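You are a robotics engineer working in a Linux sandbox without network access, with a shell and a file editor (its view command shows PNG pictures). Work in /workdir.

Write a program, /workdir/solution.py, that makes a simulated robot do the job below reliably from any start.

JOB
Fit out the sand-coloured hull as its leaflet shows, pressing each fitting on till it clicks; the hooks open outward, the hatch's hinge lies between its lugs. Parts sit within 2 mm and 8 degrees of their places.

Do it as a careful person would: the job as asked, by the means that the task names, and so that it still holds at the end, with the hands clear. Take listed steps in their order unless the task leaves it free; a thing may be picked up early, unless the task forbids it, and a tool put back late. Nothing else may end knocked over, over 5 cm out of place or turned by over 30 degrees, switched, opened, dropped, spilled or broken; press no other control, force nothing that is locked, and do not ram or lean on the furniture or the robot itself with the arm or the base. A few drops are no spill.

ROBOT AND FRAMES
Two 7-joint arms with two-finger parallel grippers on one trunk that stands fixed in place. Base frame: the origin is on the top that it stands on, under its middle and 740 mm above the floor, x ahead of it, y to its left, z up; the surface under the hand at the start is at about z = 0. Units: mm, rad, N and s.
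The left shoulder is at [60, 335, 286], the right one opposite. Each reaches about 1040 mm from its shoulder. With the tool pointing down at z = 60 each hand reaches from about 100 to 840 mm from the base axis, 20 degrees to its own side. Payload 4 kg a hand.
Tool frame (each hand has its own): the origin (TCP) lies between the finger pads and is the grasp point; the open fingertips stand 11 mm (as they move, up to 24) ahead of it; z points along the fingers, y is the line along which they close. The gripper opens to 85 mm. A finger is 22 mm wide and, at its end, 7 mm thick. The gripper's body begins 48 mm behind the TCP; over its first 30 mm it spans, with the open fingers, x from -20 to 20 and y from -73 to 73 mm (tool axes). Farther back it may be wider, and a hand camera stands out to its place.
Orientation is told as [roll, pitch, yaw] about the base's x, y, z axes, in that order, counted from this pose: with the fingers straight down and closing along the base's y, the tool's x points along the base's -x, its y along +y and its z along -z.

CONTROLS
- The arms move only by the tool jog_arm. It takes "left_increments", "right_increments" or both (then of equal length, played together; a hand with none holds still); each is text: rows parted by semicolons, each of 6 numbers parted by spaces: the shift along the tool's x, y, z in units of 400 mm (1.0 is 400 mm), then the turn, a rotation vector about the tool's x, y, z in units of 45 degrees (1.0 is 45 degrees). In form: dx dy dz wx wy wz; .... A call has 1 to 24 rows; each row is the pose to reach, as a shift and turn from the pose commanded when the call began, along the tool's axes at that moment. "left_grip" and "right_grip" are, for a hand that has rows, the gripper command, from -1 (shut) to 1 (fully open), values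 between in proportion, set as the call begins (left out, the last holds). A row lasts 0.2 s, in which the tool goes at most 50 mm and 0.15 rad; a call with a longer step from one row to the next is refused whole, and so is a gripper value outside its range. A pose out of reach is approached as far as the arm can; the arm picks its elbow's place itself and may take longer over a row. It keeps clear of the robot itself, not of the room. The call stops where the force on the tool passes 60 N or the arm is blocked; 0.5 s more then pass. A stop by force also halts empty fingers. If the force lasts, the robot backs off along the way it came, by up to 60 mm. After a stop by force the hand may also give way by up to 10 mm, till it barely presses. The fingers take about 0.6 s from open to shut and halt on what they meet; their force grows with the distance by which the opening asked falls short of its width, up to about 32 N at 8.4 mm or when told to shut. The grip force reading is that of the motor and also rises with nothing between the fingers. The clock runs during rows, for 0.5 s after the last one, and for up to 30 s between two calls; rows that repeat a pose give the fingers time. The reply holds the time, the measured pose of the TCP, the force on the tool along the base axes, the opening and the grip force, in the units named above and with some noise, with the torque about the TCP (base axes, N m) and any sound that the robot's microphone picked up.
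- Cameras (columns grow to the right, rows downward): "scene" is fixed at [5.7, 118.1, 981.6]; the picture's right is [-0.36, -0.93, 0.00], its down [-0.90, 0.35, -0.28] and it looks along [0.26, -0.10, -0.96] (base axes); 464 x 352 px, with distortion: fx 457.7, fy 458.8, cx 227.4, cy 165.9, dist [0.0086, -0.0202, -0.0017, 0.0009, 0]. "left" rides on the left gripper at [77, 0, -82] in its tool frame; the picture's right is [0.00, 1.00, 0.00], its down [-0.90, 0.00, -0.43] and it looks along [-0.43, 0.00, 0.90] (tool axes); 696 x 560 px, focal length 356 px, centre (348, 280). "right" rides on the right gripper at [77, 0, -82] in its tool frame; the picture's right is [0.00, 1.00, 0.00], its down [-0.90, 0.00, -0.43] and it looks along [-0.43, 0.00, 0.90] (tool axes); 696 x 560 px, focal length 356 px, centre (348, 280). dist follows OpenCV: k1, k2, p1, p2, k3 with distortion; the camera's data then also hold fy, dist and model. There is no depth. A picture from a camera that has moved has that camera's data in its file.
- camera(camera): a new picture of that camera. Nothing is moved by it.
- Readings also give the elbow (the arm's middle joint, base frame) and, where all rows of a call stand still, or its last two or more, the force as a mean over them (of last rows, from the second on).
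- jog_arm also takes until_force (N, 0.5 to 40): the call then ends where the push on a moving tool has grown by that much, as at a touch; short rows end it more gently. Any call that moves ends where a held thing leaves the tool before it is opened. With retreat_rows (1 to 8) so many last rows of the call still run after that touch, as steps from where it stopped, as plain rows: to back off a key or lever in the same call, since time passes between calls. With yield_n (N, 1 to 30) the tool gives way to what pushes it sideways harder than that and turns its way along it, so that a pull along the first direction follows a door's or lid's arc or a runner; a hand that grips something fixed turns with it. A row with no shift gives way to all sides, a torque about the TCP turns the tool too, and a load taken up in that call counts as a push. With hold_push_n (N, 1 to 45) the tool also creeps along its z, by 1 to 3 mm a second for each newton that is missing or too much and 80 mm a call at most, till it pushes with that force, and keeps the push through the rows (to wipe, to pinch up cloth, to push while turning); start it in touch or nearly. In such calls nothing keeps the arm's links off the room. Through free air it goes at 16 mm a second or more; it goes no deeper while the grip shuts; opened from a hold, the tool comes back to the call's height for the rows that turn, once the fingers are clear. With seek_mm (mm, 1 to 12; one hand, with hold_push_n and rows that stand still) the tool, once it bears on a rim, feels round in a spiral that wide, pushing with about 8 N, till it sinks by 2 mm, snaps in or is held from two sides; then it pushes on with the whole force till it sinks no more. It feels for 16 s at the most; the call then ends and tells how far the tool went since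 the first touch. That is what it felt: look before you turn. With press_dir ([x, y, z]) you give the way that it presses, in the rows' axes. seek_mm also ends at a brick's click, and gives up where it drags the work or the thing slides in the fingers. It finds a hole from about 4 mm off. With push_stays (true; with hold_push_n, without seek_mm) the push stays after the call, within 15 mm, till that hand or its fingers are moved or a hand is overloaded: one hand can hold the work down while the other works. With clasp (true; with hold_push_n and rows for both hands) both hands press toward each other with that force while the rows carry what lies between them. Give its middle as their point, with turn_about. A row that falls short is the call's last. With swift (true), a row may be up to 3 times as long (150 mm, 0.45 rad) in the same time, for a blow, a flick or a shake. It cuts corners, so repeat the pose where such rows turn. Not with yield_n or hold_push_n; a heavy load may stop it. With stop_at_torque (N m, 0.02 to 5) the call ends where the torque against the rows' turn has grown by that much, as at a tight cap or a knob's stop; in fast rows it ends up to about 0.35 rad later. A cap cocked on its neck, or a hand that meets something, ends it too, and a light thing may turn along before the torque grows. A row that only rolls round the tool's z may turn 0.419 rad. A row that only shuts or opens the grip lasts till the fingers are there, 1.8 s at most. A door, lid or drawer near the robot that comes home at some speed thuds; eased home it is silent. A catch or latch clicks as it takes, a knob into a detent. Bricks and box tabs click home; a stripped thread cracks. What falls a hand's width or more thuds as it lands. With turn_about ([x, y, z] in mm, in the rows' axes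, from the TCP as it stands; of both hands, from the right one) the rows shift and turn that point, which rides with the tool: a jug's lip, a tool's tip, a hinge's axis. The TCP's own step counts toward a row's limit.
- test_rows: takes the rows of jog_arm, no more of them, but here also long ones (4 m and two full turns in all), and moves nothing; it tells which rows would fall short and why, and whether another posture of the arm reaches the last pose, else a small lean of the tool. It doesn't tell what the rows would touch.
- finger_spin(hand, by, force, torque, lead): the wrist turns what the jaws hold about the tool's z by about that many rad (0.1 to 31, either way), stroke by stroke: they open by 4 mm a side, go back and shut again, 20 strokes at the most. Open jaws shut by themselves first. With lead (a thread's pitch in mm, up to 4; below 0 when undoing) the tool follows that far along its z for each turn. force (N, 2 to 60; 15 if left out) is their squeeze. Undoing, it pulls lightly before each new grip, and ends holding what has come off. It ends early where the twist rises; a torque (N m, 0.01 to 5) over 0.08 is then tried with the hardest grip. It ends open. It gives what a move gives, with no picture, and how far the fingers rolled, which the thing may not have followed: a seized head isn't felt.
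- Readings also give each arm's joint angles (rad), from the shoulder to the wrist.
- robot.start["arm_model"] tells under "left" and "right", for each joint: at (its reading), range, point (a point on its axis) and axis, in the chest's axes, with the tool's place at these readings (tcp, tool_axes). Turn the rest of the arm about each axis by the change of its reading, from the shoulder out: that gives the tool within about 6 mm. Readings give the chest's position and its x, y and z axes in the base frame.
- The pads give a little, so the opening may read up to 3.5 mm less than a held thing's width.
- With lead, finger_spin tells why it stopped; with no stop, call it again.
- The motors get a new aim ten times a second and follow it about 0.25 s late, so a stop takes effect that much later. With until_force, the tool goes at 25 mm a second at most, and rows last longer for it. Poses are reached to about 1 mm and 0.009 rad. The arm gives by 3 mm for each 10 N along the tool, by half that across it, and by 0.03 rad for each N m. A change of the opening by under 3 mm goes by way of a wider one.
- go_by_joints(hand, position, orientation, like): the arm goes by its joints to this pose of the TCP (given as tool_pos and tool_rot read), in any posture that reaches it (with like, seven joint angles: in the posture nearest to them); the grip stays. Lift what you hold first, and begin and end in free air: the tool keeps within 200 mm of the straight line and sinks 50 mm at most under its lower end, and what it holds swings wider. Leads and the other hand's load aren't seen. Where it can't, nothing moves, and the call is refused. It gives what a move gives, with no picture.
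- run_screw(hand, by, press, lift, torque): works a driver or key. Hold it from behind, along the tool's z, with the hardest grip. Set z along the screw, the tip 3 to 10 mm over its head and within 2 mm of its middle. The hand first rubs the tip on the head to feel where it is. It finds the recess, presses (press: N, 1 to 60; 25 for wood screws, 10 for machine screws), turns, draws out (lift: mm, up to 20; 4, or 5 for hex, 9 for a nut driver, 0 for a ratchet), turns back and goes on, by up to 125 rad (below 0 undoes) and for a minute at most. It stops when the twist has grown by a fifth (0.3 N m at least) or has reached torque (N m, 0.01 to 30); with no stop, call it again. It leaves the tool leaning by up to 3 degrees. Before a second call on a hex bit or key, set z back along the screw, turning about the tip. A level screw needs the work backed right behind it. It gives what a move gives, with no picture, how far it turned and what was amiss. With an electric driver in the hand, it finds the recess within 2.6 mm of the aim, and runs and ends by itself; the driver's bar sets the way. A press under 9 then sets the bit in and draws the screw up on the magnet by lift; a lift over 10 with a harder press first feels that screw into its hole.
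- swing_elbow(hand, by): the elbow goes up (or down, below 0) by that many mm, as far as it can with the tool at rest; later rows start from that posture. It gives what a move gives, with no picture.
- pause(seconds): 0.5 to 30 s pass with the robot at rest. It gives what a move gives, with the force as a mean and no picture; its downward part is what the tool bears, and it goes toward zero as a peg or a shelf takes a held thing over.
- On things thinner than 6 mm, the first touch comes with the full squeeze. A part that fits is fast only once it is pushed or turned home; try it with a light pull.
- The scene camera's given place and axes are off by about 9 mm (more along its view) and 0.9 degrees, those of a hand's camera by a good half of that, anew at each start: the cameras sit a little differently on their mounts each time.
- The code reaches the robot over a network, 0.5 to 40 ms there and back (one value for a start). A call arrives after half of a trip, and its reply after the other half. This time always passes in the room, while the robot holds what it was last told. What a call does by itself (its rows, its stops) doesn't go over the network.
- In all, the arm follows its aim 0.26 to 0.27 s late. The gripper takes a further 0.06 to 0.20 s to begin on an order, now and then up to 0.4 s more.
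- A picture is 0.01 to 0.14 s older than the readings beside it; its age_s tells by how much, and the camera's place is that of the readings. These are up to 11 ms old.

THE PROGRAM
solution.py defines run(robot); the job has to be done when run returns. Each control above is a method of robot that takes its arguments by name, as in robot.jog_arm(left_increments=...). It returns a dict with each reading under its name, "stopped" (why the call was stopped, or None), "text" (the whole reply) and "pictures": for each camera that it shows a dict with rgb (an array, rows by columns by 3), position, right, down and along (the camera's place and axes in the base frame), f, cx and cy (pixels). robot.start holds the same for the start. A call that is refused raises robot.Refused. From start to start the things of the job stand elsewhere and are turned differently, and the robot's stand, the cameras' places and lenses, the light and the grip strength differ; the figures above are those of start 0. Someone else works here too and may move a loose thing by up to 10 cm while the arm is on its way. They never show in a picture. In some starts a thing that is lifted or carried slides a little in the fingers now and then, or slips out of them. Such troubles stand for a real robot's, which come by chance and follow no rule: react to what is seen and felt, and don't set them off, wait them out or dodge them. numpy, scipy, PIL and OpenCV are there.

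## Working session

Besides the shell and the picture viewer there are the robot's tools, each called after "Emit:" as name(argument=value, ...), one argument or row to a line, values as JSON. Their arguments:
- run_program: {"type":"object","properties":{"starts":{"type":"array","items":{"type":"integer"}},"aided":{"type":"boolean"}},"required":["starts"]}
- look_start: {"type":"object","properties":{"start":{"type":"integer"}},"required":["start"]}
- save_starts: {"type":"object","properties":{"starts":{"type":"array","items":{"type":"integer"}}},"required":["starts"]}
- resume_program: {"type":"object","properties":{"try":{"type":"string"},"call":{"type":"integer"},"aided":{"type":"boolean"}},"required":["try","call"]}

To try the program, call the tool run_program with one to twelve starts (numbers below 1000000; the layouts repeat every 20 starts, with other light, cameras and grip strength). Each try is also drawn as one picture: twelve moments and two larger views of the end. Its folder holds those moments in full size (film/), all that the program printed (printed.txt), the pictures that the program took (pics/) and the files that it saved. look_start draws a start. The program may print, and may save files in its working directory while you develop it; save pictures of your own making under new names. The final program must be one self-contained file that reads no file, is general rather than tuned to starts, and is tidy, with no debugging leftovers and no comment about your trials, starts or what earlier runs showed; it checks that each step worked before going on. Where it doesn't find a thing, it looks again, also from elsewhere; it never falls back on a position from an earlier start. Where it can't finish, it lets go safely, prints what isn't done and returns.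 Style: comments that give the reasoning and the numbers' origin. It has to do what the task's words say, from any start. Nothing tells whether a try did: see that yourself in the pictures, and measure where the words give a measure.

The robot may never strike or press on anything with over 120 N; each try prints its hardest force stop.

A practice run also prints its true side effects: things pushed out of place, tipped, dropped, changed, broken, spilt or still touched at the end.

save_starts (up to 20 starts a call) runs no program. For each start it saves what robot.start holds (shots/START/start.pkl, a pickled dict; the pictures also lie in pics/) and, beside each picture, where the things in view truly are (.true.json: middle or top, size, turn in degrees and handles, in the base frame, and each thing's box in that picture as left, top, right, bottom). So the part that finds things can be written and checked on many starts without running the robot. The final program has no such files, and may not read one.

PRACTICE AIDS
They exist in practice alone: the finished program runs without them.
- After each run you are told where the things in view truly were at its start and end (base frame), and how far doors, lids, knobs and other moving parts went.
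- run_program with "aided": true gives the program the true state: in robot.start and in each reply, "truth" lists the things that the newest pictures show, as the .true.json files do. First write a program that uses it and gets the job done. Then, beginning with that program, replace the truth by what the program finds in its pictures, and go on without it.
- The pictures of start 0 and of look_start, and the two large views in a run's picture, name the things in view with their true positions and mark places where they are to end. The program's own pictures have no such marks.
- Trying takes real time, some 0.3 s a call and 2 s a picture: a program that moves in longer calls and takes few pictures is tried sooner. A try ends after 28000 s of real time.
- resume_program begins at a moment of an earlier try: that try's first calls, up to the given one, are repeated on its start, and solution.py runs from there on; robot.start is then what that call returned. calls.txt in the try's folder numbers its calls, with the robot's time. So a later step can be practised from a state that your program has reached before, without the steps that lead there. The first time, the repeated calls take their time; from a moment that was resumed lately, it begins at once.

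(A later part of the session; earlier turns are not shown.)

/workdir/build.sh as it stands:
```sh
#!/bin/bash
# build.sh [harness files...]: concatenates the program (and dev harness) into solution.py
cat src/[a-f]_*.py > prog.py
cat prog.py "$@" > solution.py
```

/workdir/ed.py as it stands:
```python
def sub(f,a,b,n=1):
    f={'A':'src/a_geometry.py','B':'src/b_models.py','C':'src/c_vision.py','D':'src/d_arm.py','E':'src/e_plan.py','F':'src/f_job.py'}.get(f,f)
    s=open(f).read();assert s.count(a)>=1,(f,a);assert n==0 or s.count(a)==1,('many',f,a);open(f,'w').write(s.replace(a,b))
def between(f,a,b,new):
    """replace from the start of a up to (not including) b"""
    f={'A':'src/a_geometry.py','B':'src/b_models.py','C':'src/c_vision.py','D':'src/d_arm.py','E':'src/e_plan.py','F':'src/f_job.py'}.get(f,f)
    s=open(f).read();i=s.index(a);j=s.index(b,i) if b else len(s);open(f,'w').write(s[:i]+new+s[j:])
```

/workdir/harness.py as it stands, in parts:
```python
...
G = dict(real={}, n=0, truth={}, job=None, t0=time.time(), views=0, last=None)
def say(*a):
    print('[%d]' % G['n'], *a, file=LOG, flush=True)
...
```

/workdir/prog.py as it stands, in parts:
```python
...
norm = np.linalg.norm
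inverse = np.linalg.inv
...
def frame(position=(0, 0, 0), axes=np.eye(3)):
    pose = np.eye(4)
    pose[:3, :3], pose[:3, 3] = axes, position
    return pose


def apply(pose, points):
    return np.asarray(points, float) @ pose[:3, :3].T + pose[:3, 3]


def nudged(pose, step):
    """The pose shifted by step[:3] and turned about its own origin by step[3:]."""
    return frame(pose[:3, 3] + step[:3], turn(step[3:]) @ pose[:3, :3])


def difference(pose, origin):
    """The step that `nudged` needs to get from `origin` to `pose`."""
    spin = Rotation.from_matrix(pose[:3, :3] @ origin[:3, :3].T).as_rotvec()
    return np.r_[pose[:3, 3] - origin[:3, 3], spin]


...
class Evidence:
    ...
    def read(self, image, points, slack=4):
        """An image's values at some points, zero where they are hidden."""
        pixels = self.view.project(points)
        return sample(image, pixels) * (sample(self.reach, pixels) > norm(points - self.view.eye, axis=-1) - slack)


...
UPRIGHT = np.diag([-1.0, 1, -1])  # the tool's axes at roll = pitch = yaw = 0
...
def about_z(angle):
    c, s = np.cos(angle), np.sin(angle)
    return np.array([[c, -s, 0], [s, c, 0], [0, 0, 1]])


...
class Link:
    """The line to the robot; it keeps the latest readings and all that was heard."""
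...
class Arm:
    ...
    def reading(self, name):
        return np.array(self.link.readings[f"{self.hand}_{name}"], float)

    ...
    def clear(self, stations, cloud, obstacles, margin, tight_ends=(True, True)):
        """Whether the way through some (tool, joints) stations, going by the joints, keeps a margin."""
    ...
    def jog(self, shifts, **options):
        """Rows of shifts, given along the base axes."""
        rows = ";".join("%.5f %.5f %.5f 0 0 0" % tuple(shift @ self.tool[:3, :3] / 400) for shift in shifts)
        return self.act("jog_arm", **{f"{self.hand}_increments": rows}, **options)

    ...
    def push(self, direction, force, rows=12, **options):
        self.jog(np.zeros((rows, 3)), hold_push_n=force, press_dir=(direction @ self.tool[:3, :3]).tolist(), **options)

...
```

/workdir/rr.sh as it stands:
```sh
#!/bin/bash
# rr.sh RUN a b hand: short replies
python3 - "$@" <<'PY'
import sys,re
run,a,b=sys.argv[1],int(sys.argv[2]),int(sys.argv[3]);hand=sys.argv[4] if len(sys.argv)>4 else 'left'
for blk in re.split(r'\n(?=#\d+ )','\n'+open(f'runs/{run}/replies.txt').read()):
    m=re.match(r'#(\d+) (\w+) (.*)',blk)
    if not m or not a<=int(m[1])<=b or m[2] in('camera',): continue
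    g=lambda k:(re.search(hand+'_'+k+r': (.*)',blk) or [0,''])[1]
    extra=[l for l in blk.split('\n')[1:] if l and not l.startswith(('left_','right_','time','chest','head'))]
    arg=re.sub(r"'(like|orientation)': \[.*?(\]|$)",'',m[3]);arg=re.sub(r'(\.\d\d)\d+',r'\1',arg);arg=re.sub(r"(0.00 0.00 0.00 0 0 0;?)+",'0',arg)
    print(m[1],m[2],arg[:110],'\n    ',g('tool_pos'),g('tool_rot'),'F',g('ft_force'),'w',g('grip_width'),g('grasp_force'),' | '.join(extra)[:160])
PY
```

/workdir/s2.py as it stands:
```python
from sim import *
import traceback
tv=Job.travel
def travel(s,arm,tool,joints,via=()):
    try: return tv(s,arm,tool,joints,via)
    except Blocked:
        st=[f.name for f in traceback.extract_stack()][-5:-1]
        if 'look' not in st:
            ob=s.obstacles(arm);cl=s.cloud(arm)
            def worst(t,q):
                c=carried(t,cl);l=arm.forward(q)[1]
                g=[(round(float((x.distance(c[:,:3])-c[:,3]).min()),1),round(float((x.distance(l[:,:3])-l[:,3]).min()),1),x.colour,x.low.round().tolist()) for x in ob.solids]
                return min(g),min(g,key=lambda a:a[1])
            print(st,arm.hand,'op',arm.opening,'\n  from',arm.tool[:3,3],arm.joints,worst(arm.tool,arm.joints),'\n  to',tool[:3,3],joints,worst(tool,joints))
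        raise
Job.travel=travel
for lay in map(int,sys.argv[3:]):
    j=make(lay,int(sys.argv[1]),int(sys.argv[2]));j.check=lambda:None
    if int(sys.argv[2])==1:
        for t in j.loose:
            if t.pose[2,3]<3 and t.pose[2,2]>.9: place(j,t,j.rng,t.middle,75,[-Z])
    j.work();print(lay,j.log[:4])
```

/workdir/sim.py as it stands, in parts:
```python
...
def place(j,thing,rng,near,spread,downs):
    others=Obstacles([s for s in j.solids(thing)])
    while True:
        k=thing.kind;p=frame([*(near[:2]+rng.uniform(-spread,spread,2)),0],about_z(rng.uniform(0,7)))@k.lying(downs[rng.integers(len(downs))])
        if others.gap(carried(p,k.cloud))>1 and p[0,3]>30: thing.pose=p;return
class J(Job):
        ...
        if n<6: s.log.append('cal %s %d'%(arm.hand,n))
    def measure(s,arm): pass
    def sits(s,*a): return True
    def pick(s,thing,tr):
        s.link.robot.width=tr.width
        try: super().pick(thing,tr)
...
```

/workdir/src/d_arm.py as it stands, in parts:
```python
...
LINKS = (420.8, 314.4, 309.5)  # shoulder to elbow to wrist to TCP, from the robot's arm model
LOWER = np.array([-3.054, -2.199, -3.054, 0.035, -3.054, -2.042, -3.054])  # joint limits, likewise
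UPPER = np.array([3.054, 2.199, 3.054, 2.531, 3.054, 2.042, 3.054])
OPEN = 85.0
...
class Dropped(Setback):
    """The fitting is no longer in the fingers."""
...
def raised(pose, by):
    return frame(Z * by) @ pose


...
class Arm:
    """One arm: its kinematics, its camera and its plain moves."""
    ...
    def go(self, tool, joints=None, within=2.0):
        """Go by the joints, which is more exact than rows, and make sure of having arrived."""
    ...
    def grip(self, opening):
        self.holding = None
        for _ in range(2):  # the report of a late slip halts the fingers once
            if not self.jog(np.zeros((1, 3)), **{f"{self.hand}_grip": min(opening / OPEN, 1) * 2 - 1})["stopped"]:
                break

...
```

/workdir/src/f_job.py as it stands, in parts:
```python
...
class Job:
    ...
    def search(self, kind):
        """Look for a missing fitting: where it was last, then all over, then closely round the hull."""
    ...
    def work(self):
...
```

```bash
cd /workdir; cat > force.py <<'EOF'


# dev only: let go of each fitting once on the last stretch of its way, to practise recovery
ATTEMPTS = 10
_follow, _fit, _insert = Arm.follow, Job.fit, Job.insert
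def follow(arm, stations):
    if not (G.get('armed') and G.get('inserting') and arm.holding): return _follow(arm, stations)
    G['armed'] = False
    way = [(arm.tool, arm.joints)] + list(stations); left = G['rng'].uniform(8, 90)
    for i in range(len(way) - 1, 0, -1):
        d = norm((way[i][0] - way[i - 1][0])[:2, 3])
        if d > left: break
        left -= d
    t = 1 - min(left / max(d, 1e-6), 1); a, b = way[i - 1], way[i]
    _follow(arm, way[1:i]); arm.go(nudged(a[0], t * difference(b[0], a[0])), a[1] + t * (b[1] - a[1]))
    j = G['job']; say('   FORCED drop at', apply(inverse(j.hull), (arm.tool @ j.carrying[1])[:3, 3]).round())
    arm.grip(arm.opening + 6)
    raise Dropped('forced')
def insert(j, arm, stop):
    G['inserting'] = True
    try: return _insert(j, arm, stop)
    finally: G['inserting'] = False
def fit(j, number):
    G.setdefault('rng', np.random.default_rng(int(j.link.robot.start['pictures']['scene']['rgb'].sum())))
    if number in G.setdefault('given up', set()): return
    G['armed'] = number not in G.setdefault('tried', set()); G['tried'].add(number)
    try: _fit(j, number)
    except Setback as e:
        say('GAVE UP', number, e); print('GAVE UP', number, e); G['given up'].add(number)
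Arm.follow, Job.fit, Job.insert = follow, fit, insert
EOF
sleep 200; cat v/s1.txt v/s2.txt | cut -c1-520
```

```text
3 10 39s 245 ['l'] 
5 10 14s 256 ['r', 'l'] 
0 10 65s 332 ['l', 'r'] [spare wheel z0 at [ 218. -133.]] | wheel:no free way there | wheel:no free way there | wheel:no free way there | wheel:no free way there | wheel:no free way there | wheel:no free way there | wheel:no free way there | FAILED spare wheel [ 218. -133.   15.] | [stowage box z0 at [246.  81.]] | picks 3 | [tow hook z1 at [305. 102.]] | [mud flap z1 at [353. 256.]]
1 10 23s 288 ['l'] [mud flap z1 at [319. 100.]] | [mud flap z0 at [370. 343.]] | picks 3 |  flap:the fingers cannot get at it |  flap:the fingers cannot get at it |  flap:the fingers cannot get at it |  flap:the fingers cannot get at it |  flap:the fingers cannot get at it |  flap:the fingers cannot get at it |  flap:the fingers cannot get at it |  flap:the fingers cannot get at it | FAILED mud flap [225.  30.  -1.]
2 10 45s 337 ['r', 'l'] [armour plate z0 at [287.  49.]] | picks 3 | [stowage box z0 at [307.  92.]] | picks 3 | [tow hook z1 at [305.  74.]] | [mud flap z1 at [326. 320.]]
19 10 43s 244 ['l'] 
14 10 24s 238 ['l'] 
10 10 34s 248 ['l'] 
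10 10 74s 301 ['l', 'r'] [tow hook z-0 at [317. 151.]] | picks 3 | [tow hook z0 at [222. 317.]]
```

```bash
cd /workdir; pkill -f sim.py; sleep 1; pkill -f sim.py; python3 - <<'EOF'
from ed import *
sub('sim.py','''    def measure(s,arm): pass
''','''    def measure(s,arm): pass
    def let_go(s,arm,spare):
        t=super().let_go(arm,spare);t.pose=raised(t.pose,max(0,-apply(t.pose,t.kind.shape.corners)[:,2].min()));return t
''')
sub('s2.py','''    j.work();''','''    if len(sys.argv)>4: pass
    j.work();''')
sub('s2.py','''            print(st,arm.hand''','''            if 'stow' not in st: print(st,arm.hand''')
EOF
export OMP_NUM_THREADS=1; (timeout 200 python3 s2.py 2 2 0 > v/s1.txt 2>&1 &) ; cat > s3.py <<'EOF'
import faulthandler,sys;faulthandler.dump_traceback_later(100,exit=True)
exec(open('s2.py').read())
EOF
python3 s3.py 2 2 13 2>&1 | tail -22 | cut -c1-200; head -6 v/s1.txt | cut -c1-230
```

```text
Timeout (0:01:40)!
Thread 0x00007feaf74bd780 (most recent call first):
  <invalid frame>
['attempt', 'attempt', 'pick', 'pick'] left op 37.0 
  from [586.61 266.5  667.07] [ 0.12  0.    0.    1.1   0.    1.1  -0.26] ((89.1, 53.0, 'any', [-485.0, 445.0, 0.0]), (89.1, 53.0, 'any', [-485.0, 445.0, 0.0])) 
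  to [ 175.   -135.17   49.9 ] [ 2.2   1.21  0.7   1.6   0.33  0.88 -2.83] ((18.0, 70.1, 'table', [-300.0, -900.0, -50.0]), (27.6, 36.5, 'any', [-47.0, -47.0, 0.0]))
['attempt', 'attempt', 'pick', 'pick'] left op 37.0 
  from [ 213.52 -133.44  108.26] [ 1.22  0.68 -0.35  1.67  0.66  0.98  1.02] ((54.7, 176.1, 'green', [206.0, -148.0, -0.0]), (82.7, 35.7, 'any', [-47.0, -47.0, 0.0])) 
  to [ 175.   -135.17   49.9 ] [2.2  1.21 0.7  1.6  0.33 0.88 0.31] ((18.0, 70.1, 'table', [-300.0, -900.0, -50.0]), (66.0, 36.5, 'any', [-47.0, -47.0, 0.0]))
```

```bash
cd /workdir; python3 - <<'EOF'
from ed import *
sub('D','''LOWER = np.array([-3.054, -2.199, -3.054, 0.035, -3.054, -2.042, -3.054])  # joint limits, likewise
UPPER = np.array([3.054, 2.199,''','''# Joint limits, likewise, except that the first one keeps the elbow in front of the trunk.
LOWER = np.array([-3.054, -2.199, -3.054, 0.035, -3.054, -2.042, -3.054])
UPPER = np.array([1.75, 2.199,''')
EOF
./build.sh harness.py; export OMP_NUM_THREADS=1; (timeout 200 python3 sim.py 2 2 0 1 > v/s1.txt 2>&1 &) ; cat > s3.py <<'EOF'
import signal,sys,traceback
def h(s,f): print([x.name for x in traceback.extract_stack(f)][4:14],j.log,flush=True);signal.alarm(20)
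signal.signal(signal.SIGALRM,h);signal.alarm(20)
exec(open('s2.py').read())
EOF
timeout 130 python3 s3.py 2 2 13 2>&1 | tail -12 | cut -c1-330; cat v/s1.txt | cut -c1-330
```

```text
['fit', 'attempt', 'attempt', 'inspect', 'look_round', 'look', 'travel', 'travel', 'obstacles', 'solids'] []
['fit', 'attempt', 'attempt', 'pick', 'place', 'lying', 'aligned', 'cross'] []
['fit', 'attempt', 'attempt', 'pick', 'place', 'gap', 'distance', '_amax'] []
['fit', 'attempt', 'attempt', 'pick', 'place', 'lying', '_amax'] []
['fit', 'attempt', 'attempt', 'pick', 'place', 'lying', 'aligned', '_sum_dispatcher'] []
['fit', 'attempt', 'attempt', 'pick', 'place', 'lying', 'aligned', 'cross'] []
0 10 48s 331 ['l', 'r'] [spare wheel z0 at [ 218. -133.]] | [stowage box z0 at [227.  52.]] | picks 3 | [tow hook z-0 at [322.  65.]] | picks 4
1 10 24s 303 ['l'] [mud flap z1 at [319. 100.]] | [mud flap z0 at [370. 343.]] | picks 3 | [mud flap z1 at [328. 238.]] | picks 3
```

```bash
cd /workdir; sed -i 's/        k=thing.kind;p=frame(\[\*(near/        spread+=.3;k=thing.kind;p=frame([*(near/' sim.py; ./build.sh harness.py force.py; export OMP_NUM_THREADS=1 OPENBLAS_NUM_THREADS=1; (nohup python3 sim.py 2 2 2 3 4 5 6 7 8 9 10 > v/s1.txt 2>&1 &) ; (nohup python3 sim.py 2 2 11 12 13 14 15 16 17 18 19 > v/s2.txt 2>&1 &); python3 -c "import ast;ast.parse(open('solution.py').read())"
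```

```text
(no output)
```

Emit:
run_program(
  starts=[2,3,6,7,12,13,15,16],
  aided=true,
)

```text
start 2: the program ran to its end; ended at 3108 s after 1544 calls; force stops 0; side effects: none; picture: runs/021_start2/film.png
truly, at the start (base frame, mm): large mud flap middle [290.0, 340.0, 27.0], turned -100.0 degrees; large mud flap middle [284.0, 305.0, 27.0], turned -100.0 degrees; large mud flap middle [278.0, 269.0, 27.0], turned -100.0 degrees; large mud flap middle [272.0, 234.0, 27.0], turned -100.0 degrees; large tow hook middle [288.0, 66.0, 19.0], turned 8.0 degrees; large tow hook middle [260.0, 159.0, 26.0], turned -100.0 degrees; large spare wheel middle [366.0, 374.0, 7.0], turned -98.0 degrees; large armour plate middle [223.0, 1.0, 5.0], turned -28.0 degrees; large hatch cover middle [300.0, 4.0, 6.0], turned -63.0 degrees; large stowage box middle [269.0, -99.0, 11.0], turned 145.0 degrees; large sand-coloured hull middle [415.0, 115.0, 36.0], turned -90.0 degrees; leaflet middle [608.0, 153.0, 133.0], turned -91.0 degrees; fittings rack middle [275.0, 251.0, 8.0], turned -100.0 degrees; toothed drive wheel middle [481.0, -218.0, 10.0], turned -90.0 degrees; road wheel middle [409.0, -218.0, 10.0], turned -90.0 degrees; road wheel middle [337.0, -218.0, 10.0], turned -90.0 degrees
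truly, at the end (base frame, mm): large mud flap middle [466.0, 267.0, 35.0], turned -90.0 degrees; large mud flap middle [466.0, -47.0, 35.0], turned 90.0 degrees; large mud flap middle [362.0, -47.0, 35.0], turned -91.0 degrees; large mud flap middle [362.0, 267.0, 35.0], turned 91.0 degrees; large tow hook middle [430.0, -48.0, 43.0], turned -90.0 degrees; large tow hook middle [398.0, -48.0, 43.0], turned -90.0 degrees; large spare wheel middle [414.0, -10.0, 59.0], turned -12.0 degrees; large armour plate middle [414.0, 90.0, 57.0], turned 90.0 degrees; large hatch cover middle [414.0, 177.0, 58.0], turned -89.0 degrees; large stowage box middle [414.0, 272.0, 41.0], turned 89.0 degrees
All ten fittings have clicked on and sit in their places.

start 3: the program ran to its end; ended at 3694 s after 1760 calls; force stops 0; side effects: none; picture: runs/021_start3/film.png
truly, at the start (base frame, mm): large mud flap middle [272.0, 302.0, 27.0], turned -92.0 degrees; large mud flap middle [271.0, 266.0, 27.0], turned -92.0 degrees; large mud flap middle [270.0, 230.0, 27.0], turned -92.0 degrees; large mud flap middle [269.0, 194.0, 27.0], turned -92.0 degrees; large tow hook middle [285.0, 143.0, 24.0], turned 144.0 degrees; large tow hook middle [218.0, 16.0, 19.0], turned 51.0 degrees; large spare wheel middle [295.0, 50.0, 7.0], turned -10.0 degrees; large armour plate middle [177.0, -172.0, 5.0], turned 57.0 degrees; large hatch cover middle [390.0, -196.0, 6.0], turned 86.0 degrees; large stowage box middle [142.0, 112.0, 11.0], turned -92.0 degrees; large sand-coloured hull middle [415.0, 65.0, 36.0], turned -90.0 degrees; fittings rack middle [269.0, 212.0, 8.0], turned -92.0 degrees; leaflet middle [635.0, -2.0, 133.0], turned -88.0 degrees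; road wheel middle [409.0, -268.0, 10.0], turned -90.0 degrees; road wheel middle [337.0, -268.0, 10.0], turned -90.0 degrees; toothed drive wheel middle [481.0, -268.0, 10.0], turned -90.0 degrees
truly, at the end (base frame, mm): large mud flap middle [319.0, 243.0, 2.0], turned -64.0 degrees; large mud flap middle [364.0, -98.0, 35.0], turned -90.0 degrees; large mud flap middle [468.0, -98.0, 35.0], turned -90.0 degrees; large mud flap middle [509.0, -126.0, 2.0], turned 27.0 degrees; large tow hook middle [400.0, -99.0, 43.0], turned -90.0 degrees; large tow hook middle [432.0, -99.0, 43.0], turned -90.0 degrees; large spare wheel middle [416.0, -61.0, 59.0], turned 139.0 degrees; large armour plate middle [415.0, 39.0, 57.0], turned -90.0 degrees; large hatch cover middle [415.0, 126.0, 58.0], turned -89.0 degrees; large stowage box middle [415.0, 221.0, 41.0], turned -90.0 degrees
GAVE UP 8 mud flap: the fingers cannot get at it
GAVE UP 9 mud flap: forced
Not fitted: mud flap, mud flap.

start 6: the simulator could not run this start; take another

start 7: the program did not end by itself; ended at 174 s after 71 calls; force stops 0; side effects: big plate is still touched; picture: runs/021_start7/film.png
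truly, at the start (base frame, mm): large mud flap middle [254.0, 307.0, 27.0], turned -94.0 degrees; large mud flap middle [251.0, 271.0, 27.0], turned -94.0 degrees; large mud flap middle [248.0, 235.0, 27.0], turned -94.0 degrees; large mud flap middle [246.0, 199.0, 27.0], turned -94.0 degrees; large tow hook middle [242.0, 160.0, 26.0], turned -94.0 degrees; large tow hook middle [240.0, 124.0, 26.0], turned -94.0 degrees; large spare wheel middle [317.0, 178.0, 7.0], turned 73.0 degrees; large armour plate middle [164.0, -179.0, 5.0], turned -48.0 degrees; large hatch cover middle [205.0, 18.0, 6.0], turned 22.0 degrees; large stowage box middle [363.0, -176.0, 11.0], turned 72.0 degrees; large sand-coloured hull middle [415.0, 65.0, 36.0], turned -90.0 degrees; fittings rack middle [247.0, 217.0, 8.0], turned -94.0 degrees; leaflet middle [621.0, 132.0, 133.0], turned -87.0 degrees; road wheel middle [409.0, -268.0, 10.0], turned -90.0 degrees; road wheel middle [337.0, -268.0, 10.0], turned -90.0 degrees; toothed drive wheel middle [481.0, -268.0, 10.0], turned -90.0 degrees
truly, at the end (base frame, mm): large mud flap middle [254.0, 307.0, 27.0], turned -94.0 degrees; large tow hook middle [242.0, 160.0, 26.0], turned -94.0 degrees; large tow hook middle [240.0, 124.0, 26.0], turned -94.0 degrees; large spare wheel middle [317.0, 178.0, 7.0], turned 73.0 degrees; large armour plate middle [262.0, -15.0, 39.0], turned -69.0 degrees; large hatch cover middle [205.0, 18.0, 6.0], turned 22.0 degrees; large stowage box middle [363.0, -176.0, 11.0], turned 72.0 degrees; large sand-coloured hull middle [415.0, 65.0, 36.0], turned -90.0 degrees; fittings rack middle [247.0, 217.0, 8.0], turned -94.0 degrees; road wheel middle [265.0, -268.0, 10.0], turned -90.0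 degrees; road wheel middle [337.0, -268.0, 10.0], turned -90.0 degrees; road wheel middle [409.0, -268.0, 10.0], turned -90.0 degrees; road wheel middle [265.0, -340.0, 10.0], turned -90.0 degrees; road wheel middle [337.0, -340.0, 10.0], turned -90.0 degrees; toothed drive wheel middle [481.0, -268.0, 10.0], turned -90.0 degrees; road wheel middle [409.0, -340.0, 10.0], turned -90.0 degrees

start 12: the program ran to its end; ended at 3079 s after 1533 calls; force stops 0; side effects: none; picture: runs/021_start12/film.png
truly, at the start (base frame, mm): large mud flap middle [300.0, 322.0, 27.0], turned -98.0 degrees; large mud flap middle [295.0, 287.0, 27.0], turned -98.0 degrees; large mud flap middle [290.0, 251.0, 27.0], turned -98.0 degrees; large mud flap middle [285.0, 215.0, 27.0], turned -98.0 degrees; large tow hook middle [255.0, -60.0, 19.0], turned 40.0 degrees; large tow hook middle [239.0, 74.0, 19.0], turned 25.0 degrees; large spare wheel middle [135.0, 224.0, 7.0], turned -172.0 degrees; large armour plate middle [271.0, -129.0, 5.0], turned -66.0 degrees; large hatch cover middle [151.0, -2.0, 6.0], turned -159.0 degrees; large stowage box middle [158.0, 103.0, 11.0], turned -90.0 degrees; large sand-coloured hull middle [415.0, 65.0, 36.0], turned -90.0 degrees; leaflet middle [633.0, 67.0, 133.0], turned -90.0 degrees; fittings rack middle [287.0, 233.0, 8.0], turned -98.0 degrees; road wheel middle [409.0, -268.0, 10.0], turned -90.0 degrees; road wheel middle [337.0, -268.0, 10.0], turned -90.0 degrees; toothed drive wheel middle [481.0, -268.0, 10.0], turned -90.0 degrees
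truly, at the end (base frame, mm): large mud flap middle [467.0, 216.0, 35.0], turned 90.0 degrees; large mud flap middle [363.0, 217.0, 35.0], turned 90.0 degrees; large mud flap middle [363.0, -97.0, 35.0], turned 89.0 degrees; large mud flap middle [467.0, -98.0, 35.0], turned -90.0 degrees; large tow hook middle [431.0, -99.0, 43.0], turned -89.0 degrees; large tow hook middle [399.0, -99.0, 43.0], turned -90.0 degrees; large spare wheel middle [151.0, -15.0, 15.0], turned -180.0 degrees; large armour plate middle [415.0, 40.0, 57.0], turned -90.0 degrees; large hatch cover middle [415.0, 127.0, 58.0], turned -90.0 degrees; large stowage box middle [415.0, 222.0, 41.0], turned 91.0 degrees
GAVE UP 2 spare wheel: it is no longer where it was
Not fitted: spare wheel.

start 13: the program ran to its end; ended at 3025 s after 1367 calls; force stops 0; side effects: none; picture: runs/021_start13/film.png
truly, at the start (base frame, mm): large mud flap middle [253.0, 413.0, 27.0], turned -90.0 degrees; large mud flap middle [253.0, 377.0, 27.0], turned -90.0 degrees; large mud flap middle [252.0, 341.0, 27.0], turned -90.0 degrees; large mud flap middle [252.0, 305.0, 27.0], turned -90.0 degrees; large tow hook middle [252.0, 265.0, 26.0], turned -90.0 degrees; large tow hook middle [251.0, 229.0, 26.0], turned -90.0 degrees; large spare wheel middle [315.0, 105.0, 7.0], turned 17.0 degrees; large armour plate middle [182.0, -111.0, 5.0], turned -58.0 degrees; large hatch cover middle [244.0, 125.0, 6.0], turned -143.0 degrees; large stowage box middle [452.0, -75.0, 11.0], turned -133.0 degrees; large sand-coloured hull middle [415.0, 165.0, 36.0], turned -90.0 degrees; leaflet middle [635.0, 78.0, 133.0], turned -90.0 degrees; road wheel middle [409.0, -168.0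, 10.0], turned -90.0 degrees; road wheel middle [337.0, -168.0, 10.0], turned -90.0 degrees; fittings rack middle [252.0, 323.0, 8.0], turned -90.0 degrees; toothed drive wheel middle [481.0, -168.0, 10.0], turned -90.0 degrees
truly, at the end (base frame, mm): large mud flap middle [467.0, 316.0, 35.0], turned 90.0 degrees; large mud flap middle [447.0, 332.0, 19.0], turned 180.0 degrees; large mud flap middle [363.0, 2.0, 35.0], turned 90.0 degrees; large mud flap middle [467.0, 2.0, 35.0], turned 90.0 degrees; large tow hook middle [399.0, 1.0, 43.0], turned -89.0 degrees; large tow hook middle [431.0, 1.0, 43.0], turned -91.0 degrees; large spare wheel middle [390.0, 38.0, 53.0], turned 15.0 degrees; large armour plate middle [415.0, 139.0, 57.0], turned 90.0 degrees; large hatch cover middle [415.0, 226.0, 58.0], turned -90.0 degrees; large stowage box middle [415.0, 321.0, 41.0], turned -90.0 degrees
GAVE UP 2 spare wheel: the fingers cannot get at it
GAVE UP 9 mud flap: the fingers cannot get at it
Not fitted: spare wheel, mud flap.

start 15: the program ran to its end; ended at 1836 s after 940 calls; force stops 0; side effects: none; picture: runs/021_start15/film.png
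truly, at the start (base frame, mm): large mud flap middle [246.0, 324.0, 27.0], turned -79.0 degrees; large mud flap middle [253.0, 288.0, 27.0], turned -79.0 degrees; large mud flap middle [260.0, 253.0, 27.0], turned -79.0 degrees; large mud flap middle [266.0, 218.0, 27.0], turned -79.0 degrees; large tow hook middle [274.0, 179.0, 26.0], turned -79.0 degrees; large tow hook middle [280.0, 144.0, 26.0], turned -79.0 degrees; large spare wheel middle [244.0, -69.0, 7.0], turned 34.0 degrees; large armour plate middle [441.0, -191.0, 5.0], turned 43.0 degrees; large hatch cover middle [163.0, 52.0, 6.0], turned -157.0 degrees; large stowage box middle [230.0, -193.0, 11.0], turned -109.0 degrees; large sand-coloured hull middle [415.0, 65.0, 36.0], turned -90.0 degrees; fittings rack middle [263.0, 235.0, 8.0], turned -79.0 degrees; leaflet middle [625.0, 110.0, 133.0], turned -88.0 degrees; road wheel middle [409.0, -268.0, 10.0], turned -90.0 degrees; road wheel middle [337.0, -268.0, 10.0], turned -90.0 degrees; toothed drive wheel middle [481.0, -268.0, 10.0], turned -90.0 degrees
truly, at the end (base frame, mm): large mud flap middle [363.0, 217.0, 35.0], turned -90.0 degrees; large mud flap middle [467.0, 217.0, 35.0], turned -90.0 degrees; large mud flap middle [362.0, -97.0, 35.0], turned 90.0 degrees; large mud flap middle [466.0, -97.0, 35.0], turned -90.0 degrees; large tow hook middle [398.0, -99.0, 43.0], turned -90.0 degrees; large tow hook middle [430.0, -99.0, 43.0], turned -90.0 degrees; large spare wheel middle [414.0, -60.0, 59.0], turned 114.0 degrees; large armour plate middle [414.0, 40.0, 57.0], turned 90.0 degrees; large hatch cover middle [415.0, 127.0, 58.0], turned -90.0 degrees; large stowage box middle [415.0, 222.0, 41.0], turned 90.0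 degrees
All ten fittings have clicked on and sit in their places.

start 16: the program ran to its end; ended at 3401 s after 1666 calls; force stops 0; side effects: none; picture: runs/021_start16/film.png
truly, at the start (base frame, mm): large mud flap middle [177.0, 219.0, 27.0], turned -105.0 degrees; large mud flap middle [168.0, 184.0, 27.0], turned -105.0 degrees; large mud flap middle [158.0, 149.0, 27.0], turned -105.0 degrees; large mud flap middle [149.0, 115.0, 27.0], turned -105.0 degrees; large tow hook middle [183.0, -11.0, 19.0], turned -106.0 degrees; large tow hook middle [129.0, 42.0, 26.0], turned -105.0 degrees; large spare wheel middle [342.0, 325.0, 7.0], turned 17.0 degrees; large armour plate middle [199.0, -167.0, 5.0], turned -62.0 degrees; large hatch cover middle [114.0, -30.0, 6.0], turned 0.0 degrees; large stowage box middle [308.0, -186.0, 11.0], turned 27.0 degrees; leaflet middle [514.0, 14.0, 133.0], turned -88.0 degrees; large sand-coloured hull middle [315.0, 65.0, 36.0], turned -90.0 degrees; fittings rack middle [154.0, 132.0, 8.0], turned -105.0 degrees; toothed drive wheel middle [381.0, -268.0, 10.0], turned -90.0 degrees; road wheel middle [309.0, -268.0, 10.0], turned -90.0 degrees; road wheel middle [237.0, -268.0, 10.0], turned -90.0 degrees
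truly, at the end (base frame, mm): large mud flap middle [263.0, 218.0, 35.0], turned 90.0 degrees; large mud flap middle [367.0, 217.0, 35.0], turned -90.0 degrees; large mud flap middle [263.0, -96.0, 35.0], turned -90.0 degrees; large mud flap middle [367.0, -97.0, 35.0], turned -90.0 degrees; large tow hook middle [331.0, -98.0, 43.0], turned -89.0 degrees; large tow hook middle [299.0, -98.0, 43.0], turned -90.0 degrees; large spare wheel middle [315.0, -60.0, 59.0], turned -100.0 degrees; large armour plate middle [315.0, 40.0, 57.0], turned -90.0 degrees; large hatch cover middle [315.0, 127.0, 58.0], turned -91.0 degrees; large stowage box middle [315.0, 222.0, 41.0], turned 90.0 degrees
GAVE UP 9 mud flap: it is not to be found
Not fitted: mud flap.
```

```bash
cd /workdir; tail -3 runs/021_start7/trace.txt | cut -c1-200; cat runs/021_start7/printed.txt | tail -5; ls runs/021_start6 2>/dev/null; free -m; dmesg 2>/dev/null | tail -3; cat /sys/fs/cgroup/memory.events 2>/dev/null; for s in 2 3 12 13 15 16; do echo "-- $s"; grep "XX\|GAVE\|FORCED\|pop\|== attempt" runs/021_start$s/trace.txt | python3 -c "
import sys,re
out=[];
for l in sys.stdin:
    if '== attempt' in l:
        k=re.search(r'attempt (\w+ \w+) (\[.*?\])',l);n=k[1]+k[2]
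        if not out or out[-1][0]!=n: out.append([n,0,[]])
        out[-1][1]+=1
    elif 'forced' in l and 'GAVE' not in l or 'FORCED' in l: pass
    else: out[-1][2].append(re.sub(r'XX attempt (Setback|Blocked|Dropped) |it |the |is |fingers ','',l.strip())[:38])
print('; '.join('%s %d%s'%(o[0].split()[1].split('[')[0],o[1],' '+' '.join(o[2]) if o[2] else '') for o in out))
"; done
```

```text
[58] plan 8.4s left seat w 44 tip [0.  0.  4.5] tilt 0/0 cam [ 0. -1.  0.] spare 14 8 cost 0.00 0.07 q3 0.0 0.0
[62]    pickview 19 m 0.95 a 1.00
[68]    measure 20 w 43.7 m 0.94 a 0.99 [-0.32  0.18  0.33 -0.33 -0.1  -0.02] err [-0.1  0.2  0. ] yaw 132/-48 tilt 0/0 hull [0. 0.]
pics
printed.txt
replies.txt
solution.py
trace.txt
views.pkl
               total        used        free      shared  buff/cache   available
Mem:            3987         341        3682          13         175        3645
Swap:              0           0           0
-- 2
plate 2; cover 2; wheel 3; box 2; hook 2; hook 3 [538] found no way there; nothing move; flap 2; flap 3; flap 2 [1077]    >> jog_arm heard: pop; flap 8 [1307] lies askew in fingers [1353] right arm was stopped on its wa [1398] right arm was stopped on its wa [1443] right arm was stopped on its wa [1513]    >> jog_arm heard: pop [1543] END real 3628 sim 3107.5 ['snap
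-- 3
plate 4; cover 2; wheel 4 [332] no longer where was [422] not to be found; box 3; hook 2; hook 10 [770] lies askew in fingers [797] lies askew in fingers [823] lies askew in fingers [849] lies askew in fingers [877] lies askew in fingers [903] lies askew in fingers [932] lies askew in fingers; flap 2 [1137]    >> jog_arm heard: pop; flap 3 [1330]    >> jog_arm heard: pop; flap 10 [1502] cannot get at it [1511] cannot get at it [1520] cannot get at it [1529] cannot get at it [1572] cannot get at it [1581] cannot get at it [1590] cannot get at it [1590] GAVE UP 8 mud flap: cannot get ; flap 10 [1599] cannot get at it [1608] cannot get at it [1617] cannot get at it [1626] cannot get at it [1635] cannot get at it [1644] cannot get at it [1653] cannot get at it [1662] cannot get at it [1671] cannot get at it [1698] GAVE UP 9 mud flap: forced [1754] END real 3937 sim 3694.3 ['snap
-- 12
plate 2; cover 2; wheel 10 [441] lies askew in fingers [462] no longer where was [533] GAVE UP 2 spare wheel: no longer; box 3 [592] found no way there; nothing move; hook 2; hook 2; flap 2; flap 2; flap 2; flap 8 [1183] found no way there; nothing mov [1276] no longer where was [1368]    >> jog_arm heard: pop [1371] does not go on [1415]    >> jog_arm heard: pop; box 1 [1530] END real 3602 sim 3079.4 ['snap
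-- 13
plate 2 [69] slipped out of fingers; cover 2; wheel 10 [345] not to be found [423] not to be found [462] no longer where was [505] cannot get at it [514] cannot get at it [523] cannot get at it [532] cannot get at it [541] cannot get at it [550] cannot get at it [550] GAVE UP 2 spare wheel: cannot ge; box 2 [574] slipped out of fingers; hook 2; hook 2; flap 6 [911] no free way there [936] no longer where was; flap 2 [1030] slipped out of fingers; flap 10 [1121] cannot get at it [1130] cannot get at it [1139] cannot get at it [1148] cannot get at it [1157] cannot get at it [1166] cannot get at it [1175] cannot get at it [1184] cannot get at it; flap 10 [1231] cannot get at it [1240] cannot get at it [1249] cannot get at it [1258] cannot get at it [1267] cannot get at it [1276] cannot get at it [1285] cannot get at it [1294] cannot get at it [1303] cannot get at it [1312] cannot get at it [1312] GAVE UP 9 mud flap: cannot get 
-- 15
plate 2; cover 2; wheel 3; box 2; hook 2; hook 2; flap 2; flap 3; flap 2 [788]    >> jog_arm heard: pop; flap 3 [863] lies askew in fingers [907]    >> jog_arm heard: pop [913]    >> go_by_joints heard: pop [940] END real 2603 sim 1835.8 ['snap'
-- 16
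plate 2; cover 2; wheel 5 [262] not to be found [395] not to be found [426] no longer where was; box 3; hook 2; hook 3; flap 2 [886]    >> jog_arm heard: pop; flap 3 [953] slipped out of fingers [999]    >> jog_arm heard: pop [1007]    >> go_by_joints heard: pop; flap 3; flap 10 [1158] slipped out of fingers [1225] found no way there; nothing mov [1312] slipped out of fingers [1403] lies askew in fingers [1449] slipped out of fingers [1536] not to be found [1608] not to be found [1608] GAVE UP 9 mud flap: not to be f [1663] END real 3795 sim 3401.2 ['snap
```

```bash
cd /workdir; cat v/s1.txt v/s2.txt | sed -E 's/ \| +[a-z ]*:the fingers cannot get at it//g' | cut -c1-330
```

```text
2 10 171s 337 ['r', 'l'] [armour plate z0 at [287.  49.]] | picks 3 | [stowage box z0 at [306.  90.]] | picks 3 | [tow hook z1 at [305.  74.]] | [mud flap z1 at [326. 320.]]
3 10 498s 356 ['r', 'l'] [hatch cover z-1 at [ 354. -194.]] | picks 3 | [stowage box z0 at [208. 174.]] | [tow hook z-0 at [301. -63.]] | picks 3 | [mud flap z0 at [383. 289.]] | picks 3
4 10 672s 361 ['r', 'l'] [stowage box z0 at [110. -34.]] | [tow hook z-0 at [244.  50.]] | picks 4 | [mud flap z0 at [313. -16.]] | picks 3 | [mud flap z0 at [323. -35.]] | picks 3
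5 10 54s 302 ['r', 'l'] [hatch cover z0 at [321. 100.]] | [tow hook z0 at [310.  31.]] | [mud flap z1 at [307. 204.]] | [mud flap z1 at [325. 151.]]
6 10 62s 429 ['l', 'r'] [hatch cover z0 at [321. 134.]] | picks 3 | [spare wheel z0 at [315. 156.]] | picks 3 | [tow hook z-0 at [ 324. -145.]] | picks 3 | [tow hook z0 at [237.  61.]] | [mud flap z1 at [302. -21.]] | [mud flap z0 at [385. 278.]] | picks 4
7 10 78s 430 ['l'] [armour plate z0 at [ 294. -133.]] | picks 3 | [hatch cover z-1 at [293.  13.]] | picks 4 | [spare wheel z1 at [296. 141.]] | [tow hook z-0 at [273.  88.]] | picks 4 | [tow hook z-0 at [301. -87.]] | picks 4 | [mud flap z1 at [321. 250.]]
8 10 30s 314 ['l', 'r'] [spare wheel z-1 at [292.   5.]] | picks 3 | [stowage box z0 at [421. 272.]] | picks 3
9 10 37s 313 ['r', 'l'] [armour plate z0 at [308.  18.]] | [tow hook z-0 at [291.  23.]] | picks 3 | [tow hook z-0 at [272. -40.]] | picks 3
10 10 55s 311 ['l', 'r'] [tow hook z-0 at [315. 151.]] | picks 3 | [tow hook z0 at [222. 317.]]
11 10 88s 390 ['r', 'l'] [hatch cover z-1 at [240.  25.]] | picks 4 | [tow hook z-0 at [233.  67.]] | picks 3 | [mud flap z0 at [ 432. -147.]] | picks 3 | [mud flap z0 at [ 320. -160.]] | picks 3
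12 10 256s 379 ['l', 'r'] [hatch cover z-1 at [319.  12.]] | picks 3 | [mud flap z0 at [310. -74.]] | picks 3 | [mud flap z0 at [405. 270.]] | picks 3 | [mud flap z1 at [303. 121.]] | picks 3
13 10 334s 332 ['r', 'l'] [stowage box z-1 at [319.  60.]] | picks 3 | [tow hook z1 at [331. 157.]] | [mud flap z1 at [314.  18.]] | [mud flap z0 at [328. 392.]] | picks 3
14 10 675s 317 ['r', 'l'] [armour plate z0 at [178.  91.]] | picks 3 | [tow hook z1 at [ 481. -146.]] | [mud flap z0 at [316.   9.]] | [mud flap z1 at [327. 217.]]
15 10 64s 422 ['r', 'l'] [hatch cover z-1 at [318.  95.]] | picks 4 | [spare wheel z0 at [247. -44.]] | [tow hook z0 at [288. 115.]] | picks 3 | [mud flap z1 at [ 397. -144.]] | [mud flap z0 at [327. 287.]] | picks 3 | [mud flap z0 at [196.   7.]] | picks 3
16 10 79s 375 ['r', 'l'] [spare wheel z1 at [219.  37.]] | [tow hook z-0 at [171. -42.]] | picks 4 | [mud flap z0 at [356. 280.]] | picks 3 | picks 2
17 10 33s 358 ['l'] [tow hook z-0 at [ 455. -145.]] | picks 4 | [mud flap z1 at [308.  34.]] | [mud flap z0 at [404. 284.]] | picks 3 | picks 2
18 10 30s 349 ['r', 'l'] [tow hook z0 at [252.  -9.]] | [mud flap z1 at [ 404. -137.]] | [mud flap z0 at [248.  54.]] | picks 3 | [mud flap z0 at [335. 278.]] | picks 4
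19 10 41s 318 ['r', 'l'] [hatch cover z1 at [316. 109.]] | [spare wheel z0 at [302.  16.]] | [tow hook z-0 at [284.  44.]] | picks 4
```

```bash
cd /workdir; for a in "2 1075 1077 right" "3 1135 1137 left" "15 786 788 left" "16 884 886 left"; do set -- $a; grep -B400 "^\[$3\]" runs/021_start$1/trace.txt | grep "plan\|push" | tail -2 | cut -c1-130; ./rr.sh 021_start$1 $2 $3 $4 | grep -v "^[0-9]" | sed 's/[a-z]* joints allow.*of: \[[^]]*\]//' | cut -c1-150; done; sed -n '/^\[90[0-9]\]/,/^\[92[0-9]\]/p' runs/021_start15/trace.txt | cut -c1-150
```

```text
[1056] plan 5.1s right seat w 22.0 tip [ 8.7  0.  19.5] tilt 30/30 cam [0.  0.9 0.5] spare 14 8 cost 0.00 0.09 q3 0.0 0.0
[1075]    push 6 {} foot [ 52.   153.08  16.12] F [-2.1 -2.7  5.4]
     [466.8, 262.5, 55.5] [-0.007, 0.522, -1.571] F [-2.1, -2.7, 5.4] w 22.1 35.0  | heard: snap
     [466.8, 262.5, 55.5] [-0.007, 0.52, -1.573] F [-1.6, -2.3, 5.7] w 22.1 35.4 
     [466.6, 262.6, 55.5] [-0.01, 0.519, -1.574] F [0.0, -0.6, 0.3] w 29.6 0.0  | heard: pop
[1108] plan 1.0s left seat w 22.0 tip [-4.9  0.  15.7] tilt 10/10 cam [-0.   1.   0.2] spare 14 8 cost 0.00 0.11 q3 0.0 0.0
[1135]    push 6 {} foot [  51.63 -162.08   15.99] F [-1.1  1.6  5.9]
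     [467.4, -106.8, 55.8] [-0.002, 0.178, -1.573] F [-1.1, 1.6, 5.9] w 21.9 23.7  | heard: snap
     [467.4, -106.8, 55.8] [-0.002, 0.178, -1.573] F [-1.2, 1.1, 3.8] w 21.9 23.5 
     [467.3, -106.7, 55.8] [-0.002, 0.178, -1.573] F [0.8, -0.3, 0.1] w 30.4 0.1  | heard: pop
[767] plan 6.2s right seat w 22.0 tip [ 2.1  0.  16.7] tilt 20/20 cam [-0.  -0.9 -0.3] spare 14 4 cost 0.00 0.22 q3 0.0 0.0
[786]    push 6 {} foot [ 52.05 153.42  16.74] F [-0.9 -1.3  7.4]
     [587.0, 266.2, 667.2] [-0.899, -0.332, 1.199] F [0.2, -0.1, 0.1] w 85.1 0.2  | heard: snap
     [587.0, 266.2, 667.2] [-0.899, -0.332, 1.199] F [0.3, -0.4, -0.6] w 85.1 0.0 
     [587.1, 266.2, 667.1] [-0.899, -0.332, 1.199] F [-0.5, 0.0, 0.0] w 85.1 0.0  | heard: pop
[861] plan 1.2s left seat w 22.0 tip [-6.  0. 18.] tilt 0/0 cam [ 0. -1.  0.] spare 14 8 cost 0.00 0.07 q3 0.0 0.0
[884]    push 6 {} foot [  51.92 -160.67   16.  ] F [-2.2  2.7  4.9]
     [368.0, -102.4, 58.0] [0.001, 0.023, 1.576] F [-2.2, 2.7, 4.9] w 21.8 23.7  | heard: snap
     [368.0, -102.4, 58.0] [0.001, 0.023, 1.576] F [-1.7, 2.7, 2.8] w 21.8 23.4 
     [368.0, -102.5, 57.9] [0.0, 0.021, 1.576] F [0.0, 0.6, 0.5] w 30.4 0.0  | heard: pop
[900]    measure 191 w 22.0 m 0.66 a 0.99 [ 0.27  0.08  0.33 -0.02  0.88 -0.09] err [ 0.7  0.1 -0.3] yaw 90/-90 tilt 1/2 hull [-0.06 -0.04]
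[904]    push 6 {} foot [-51.61 152.59  18.93] F [-1.3 -1.4  5.5]
[905]    >> jog_arm heard: snap
[905]    push 14 {} foot [-51.41 153.58  16.84] F [-2.2 -3.8 12.9]
[907]    >> jog_arm heard: pop
[908]    PRESS mud flap
[912]    >> jog_arm heard: snap
[912]    push 12 {} foot [-50.77 154.76  36.85] F [-1.6 -2.2 11. ]
[913]    >> go_by_joints heard: pop
[915]    sits True [192] m 0.79 a 0.99 mud flap [0.28 1.47 1.33] err [ 0.1 -0.   0.6] yaw -89/-90 tilt 0/0
[915]    -> True
[934]    sits True [193, 194] m 0.91 a 0.83 mud flap [0.06 0.62 0.67] err [-0.4  0.1 -0.2] yaw -89/-90 tilt 0/0
[934]    PRESS mud flap
[938]    >> jog_arm heard: snap
[938]    push 12 {} foot None F [-1.4 -3.7 14. ]
[939]    sits True [193, 194] m 0.86 a 0.79 mud flap [0.08 1.14 0.26] err [-0.4 -0.1  0.1] yaw -90/-90 tilt 0/0
[939]    sits True [193, 194] m 0.82 a 0.81 mud flap [0.63 0.25 1.14] err [ 0.3 -0.4  0.1] yaw -89/90 tilt 1/0
[939]    sits True [193, 194] m 0.82 a 0.79 mud flap [0.78 0.2  1.23] err [ 0.5  0.3 -0.2] yaw -91/-90 tilt 1/0
[939]    sits True [193, 194] m 0.91 a 0.86 tow hook [1.28 1.13 0.55] err [0.2 0.4 1.3] yaw -90/-90 tilt 1/0
[939]    sits True [193, 194] m 0.85 a 0.85 tow hook [1.98 1.13 0.94] err [0.4 0.7 1.1] yaw -89/-90 tilt 0/0
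[939]    sits True [193, 194] m 0.88 a 0.87 stowage box [0.88 0.53 3.36] err [-0.4  0.3 -0. ] yaw -90/90 tilt 3/0
[939]    sits True [193, 194] m 0.56 a 0.82 spare wheel [0.14 0.93 1.48] err [ 0.4 -0.1  1. ] yaw -90/114 tilt 1/0
[939]    sits True [193, 194] m 0.81 a 0.88 hatch cover [0.07 1.02 0.51] err [-0.5  0.   0.2] yaw -90/-90 tilt 0/0
[939]    sits True [193, 194] m 0.87 a 0.92 armour plate [0.1  1.37 0.27] err [ 0.5 -0.2  0.7] yaw -90/90 tilt 0/0
[940] END real 2603 sim 1835.8 ['snap', 'snap', 'snap', 'snap', 'snap', 'snap', 'snap', 'snap', 'snap', 'pop', 'snap', 'snap', 'pop', 'snap', 'pop', '
```

```bash
cd /workdir; cat prog.py > solution.py; cat >> solution.py <<'EOF'

def run(robot):
    np.set_printoptions(suppress=True, precision=1)
    link=Link(robot);arm=Arm(link,'left');home=arm.tool.copy()
    def F(): return arm.reading('ft_force')
    def S(tag):
        s=link.sounds[:];link.sounds.clear();return '%s%s z%.1f%s'%(tag,F(),(arm.tool-home)[2,3],s or '')
    def opening(rows,w=30): arm.jog(rows,left_grip=w/85*2-1)
    def a(): opening([0*Z]);return S('open')
    def b():
        for _ in range(6):
            if F()[2]<1.2: break
            arm.jog([.4*Z,.8*Z,.8*Z,.8*Z])
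        s=S('ease');opening([0*Z]);return s+S(' open')
    def c(): opening([-.3*Z]*3);return S('open')
    def f():
        arm.jog([0*Z]*6,yield_n=1);s=S('yield');opening([0*Z]);return s+S(' open')
    def g():
        arm.jog([0*Z]*3,left_grip=20.5/85*2-1);s=S('soft');opening([0*Z]);return s+S(' open')
    a();link.sounds.clear()
    for off in ((0,0),(.6,-1.5)):
        for name,v in (('a',a),('b',b),('c',c),('f',f),('g',g)):
            arm.go(frame([*off,1.0])@home,within=.4);arm.grip(13);s=S('grip');arm.push(-Z,6);s=S('push') if 'p' not in s[4:] else s+S(' push')
            print(off,name,s,'|',v())
    arm.go(raised(home,45));arm.grip(0)
    top=np.array([467.3,-96.8,53])
    tool=frame(top+Z*(24.1+4),about_z(-np.pi/2)@UPRIGHT)
    for force,slow in ((6,0),(12,0),(12,1),(9,0),(12,0)):
        arm.go(tool);arm.push(-Z,force);s=S('press')+' tip %.1f'%(arm.tool[2,3]-24.1)
        r=robot.camera(camera='left');s+=str([(t['centre'],t['tilt']) for t in r['truth'] if ('flap' in t['name'] and t['centre'][0]>340) or 'hull' in t['name']])
        if slow: arm.jog([.5*Z*i for i in range(1,16)])
        arm.go(raised(tool,10));print(force,slow,s,S('off'))
EOF
```

```text
(no output)
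```

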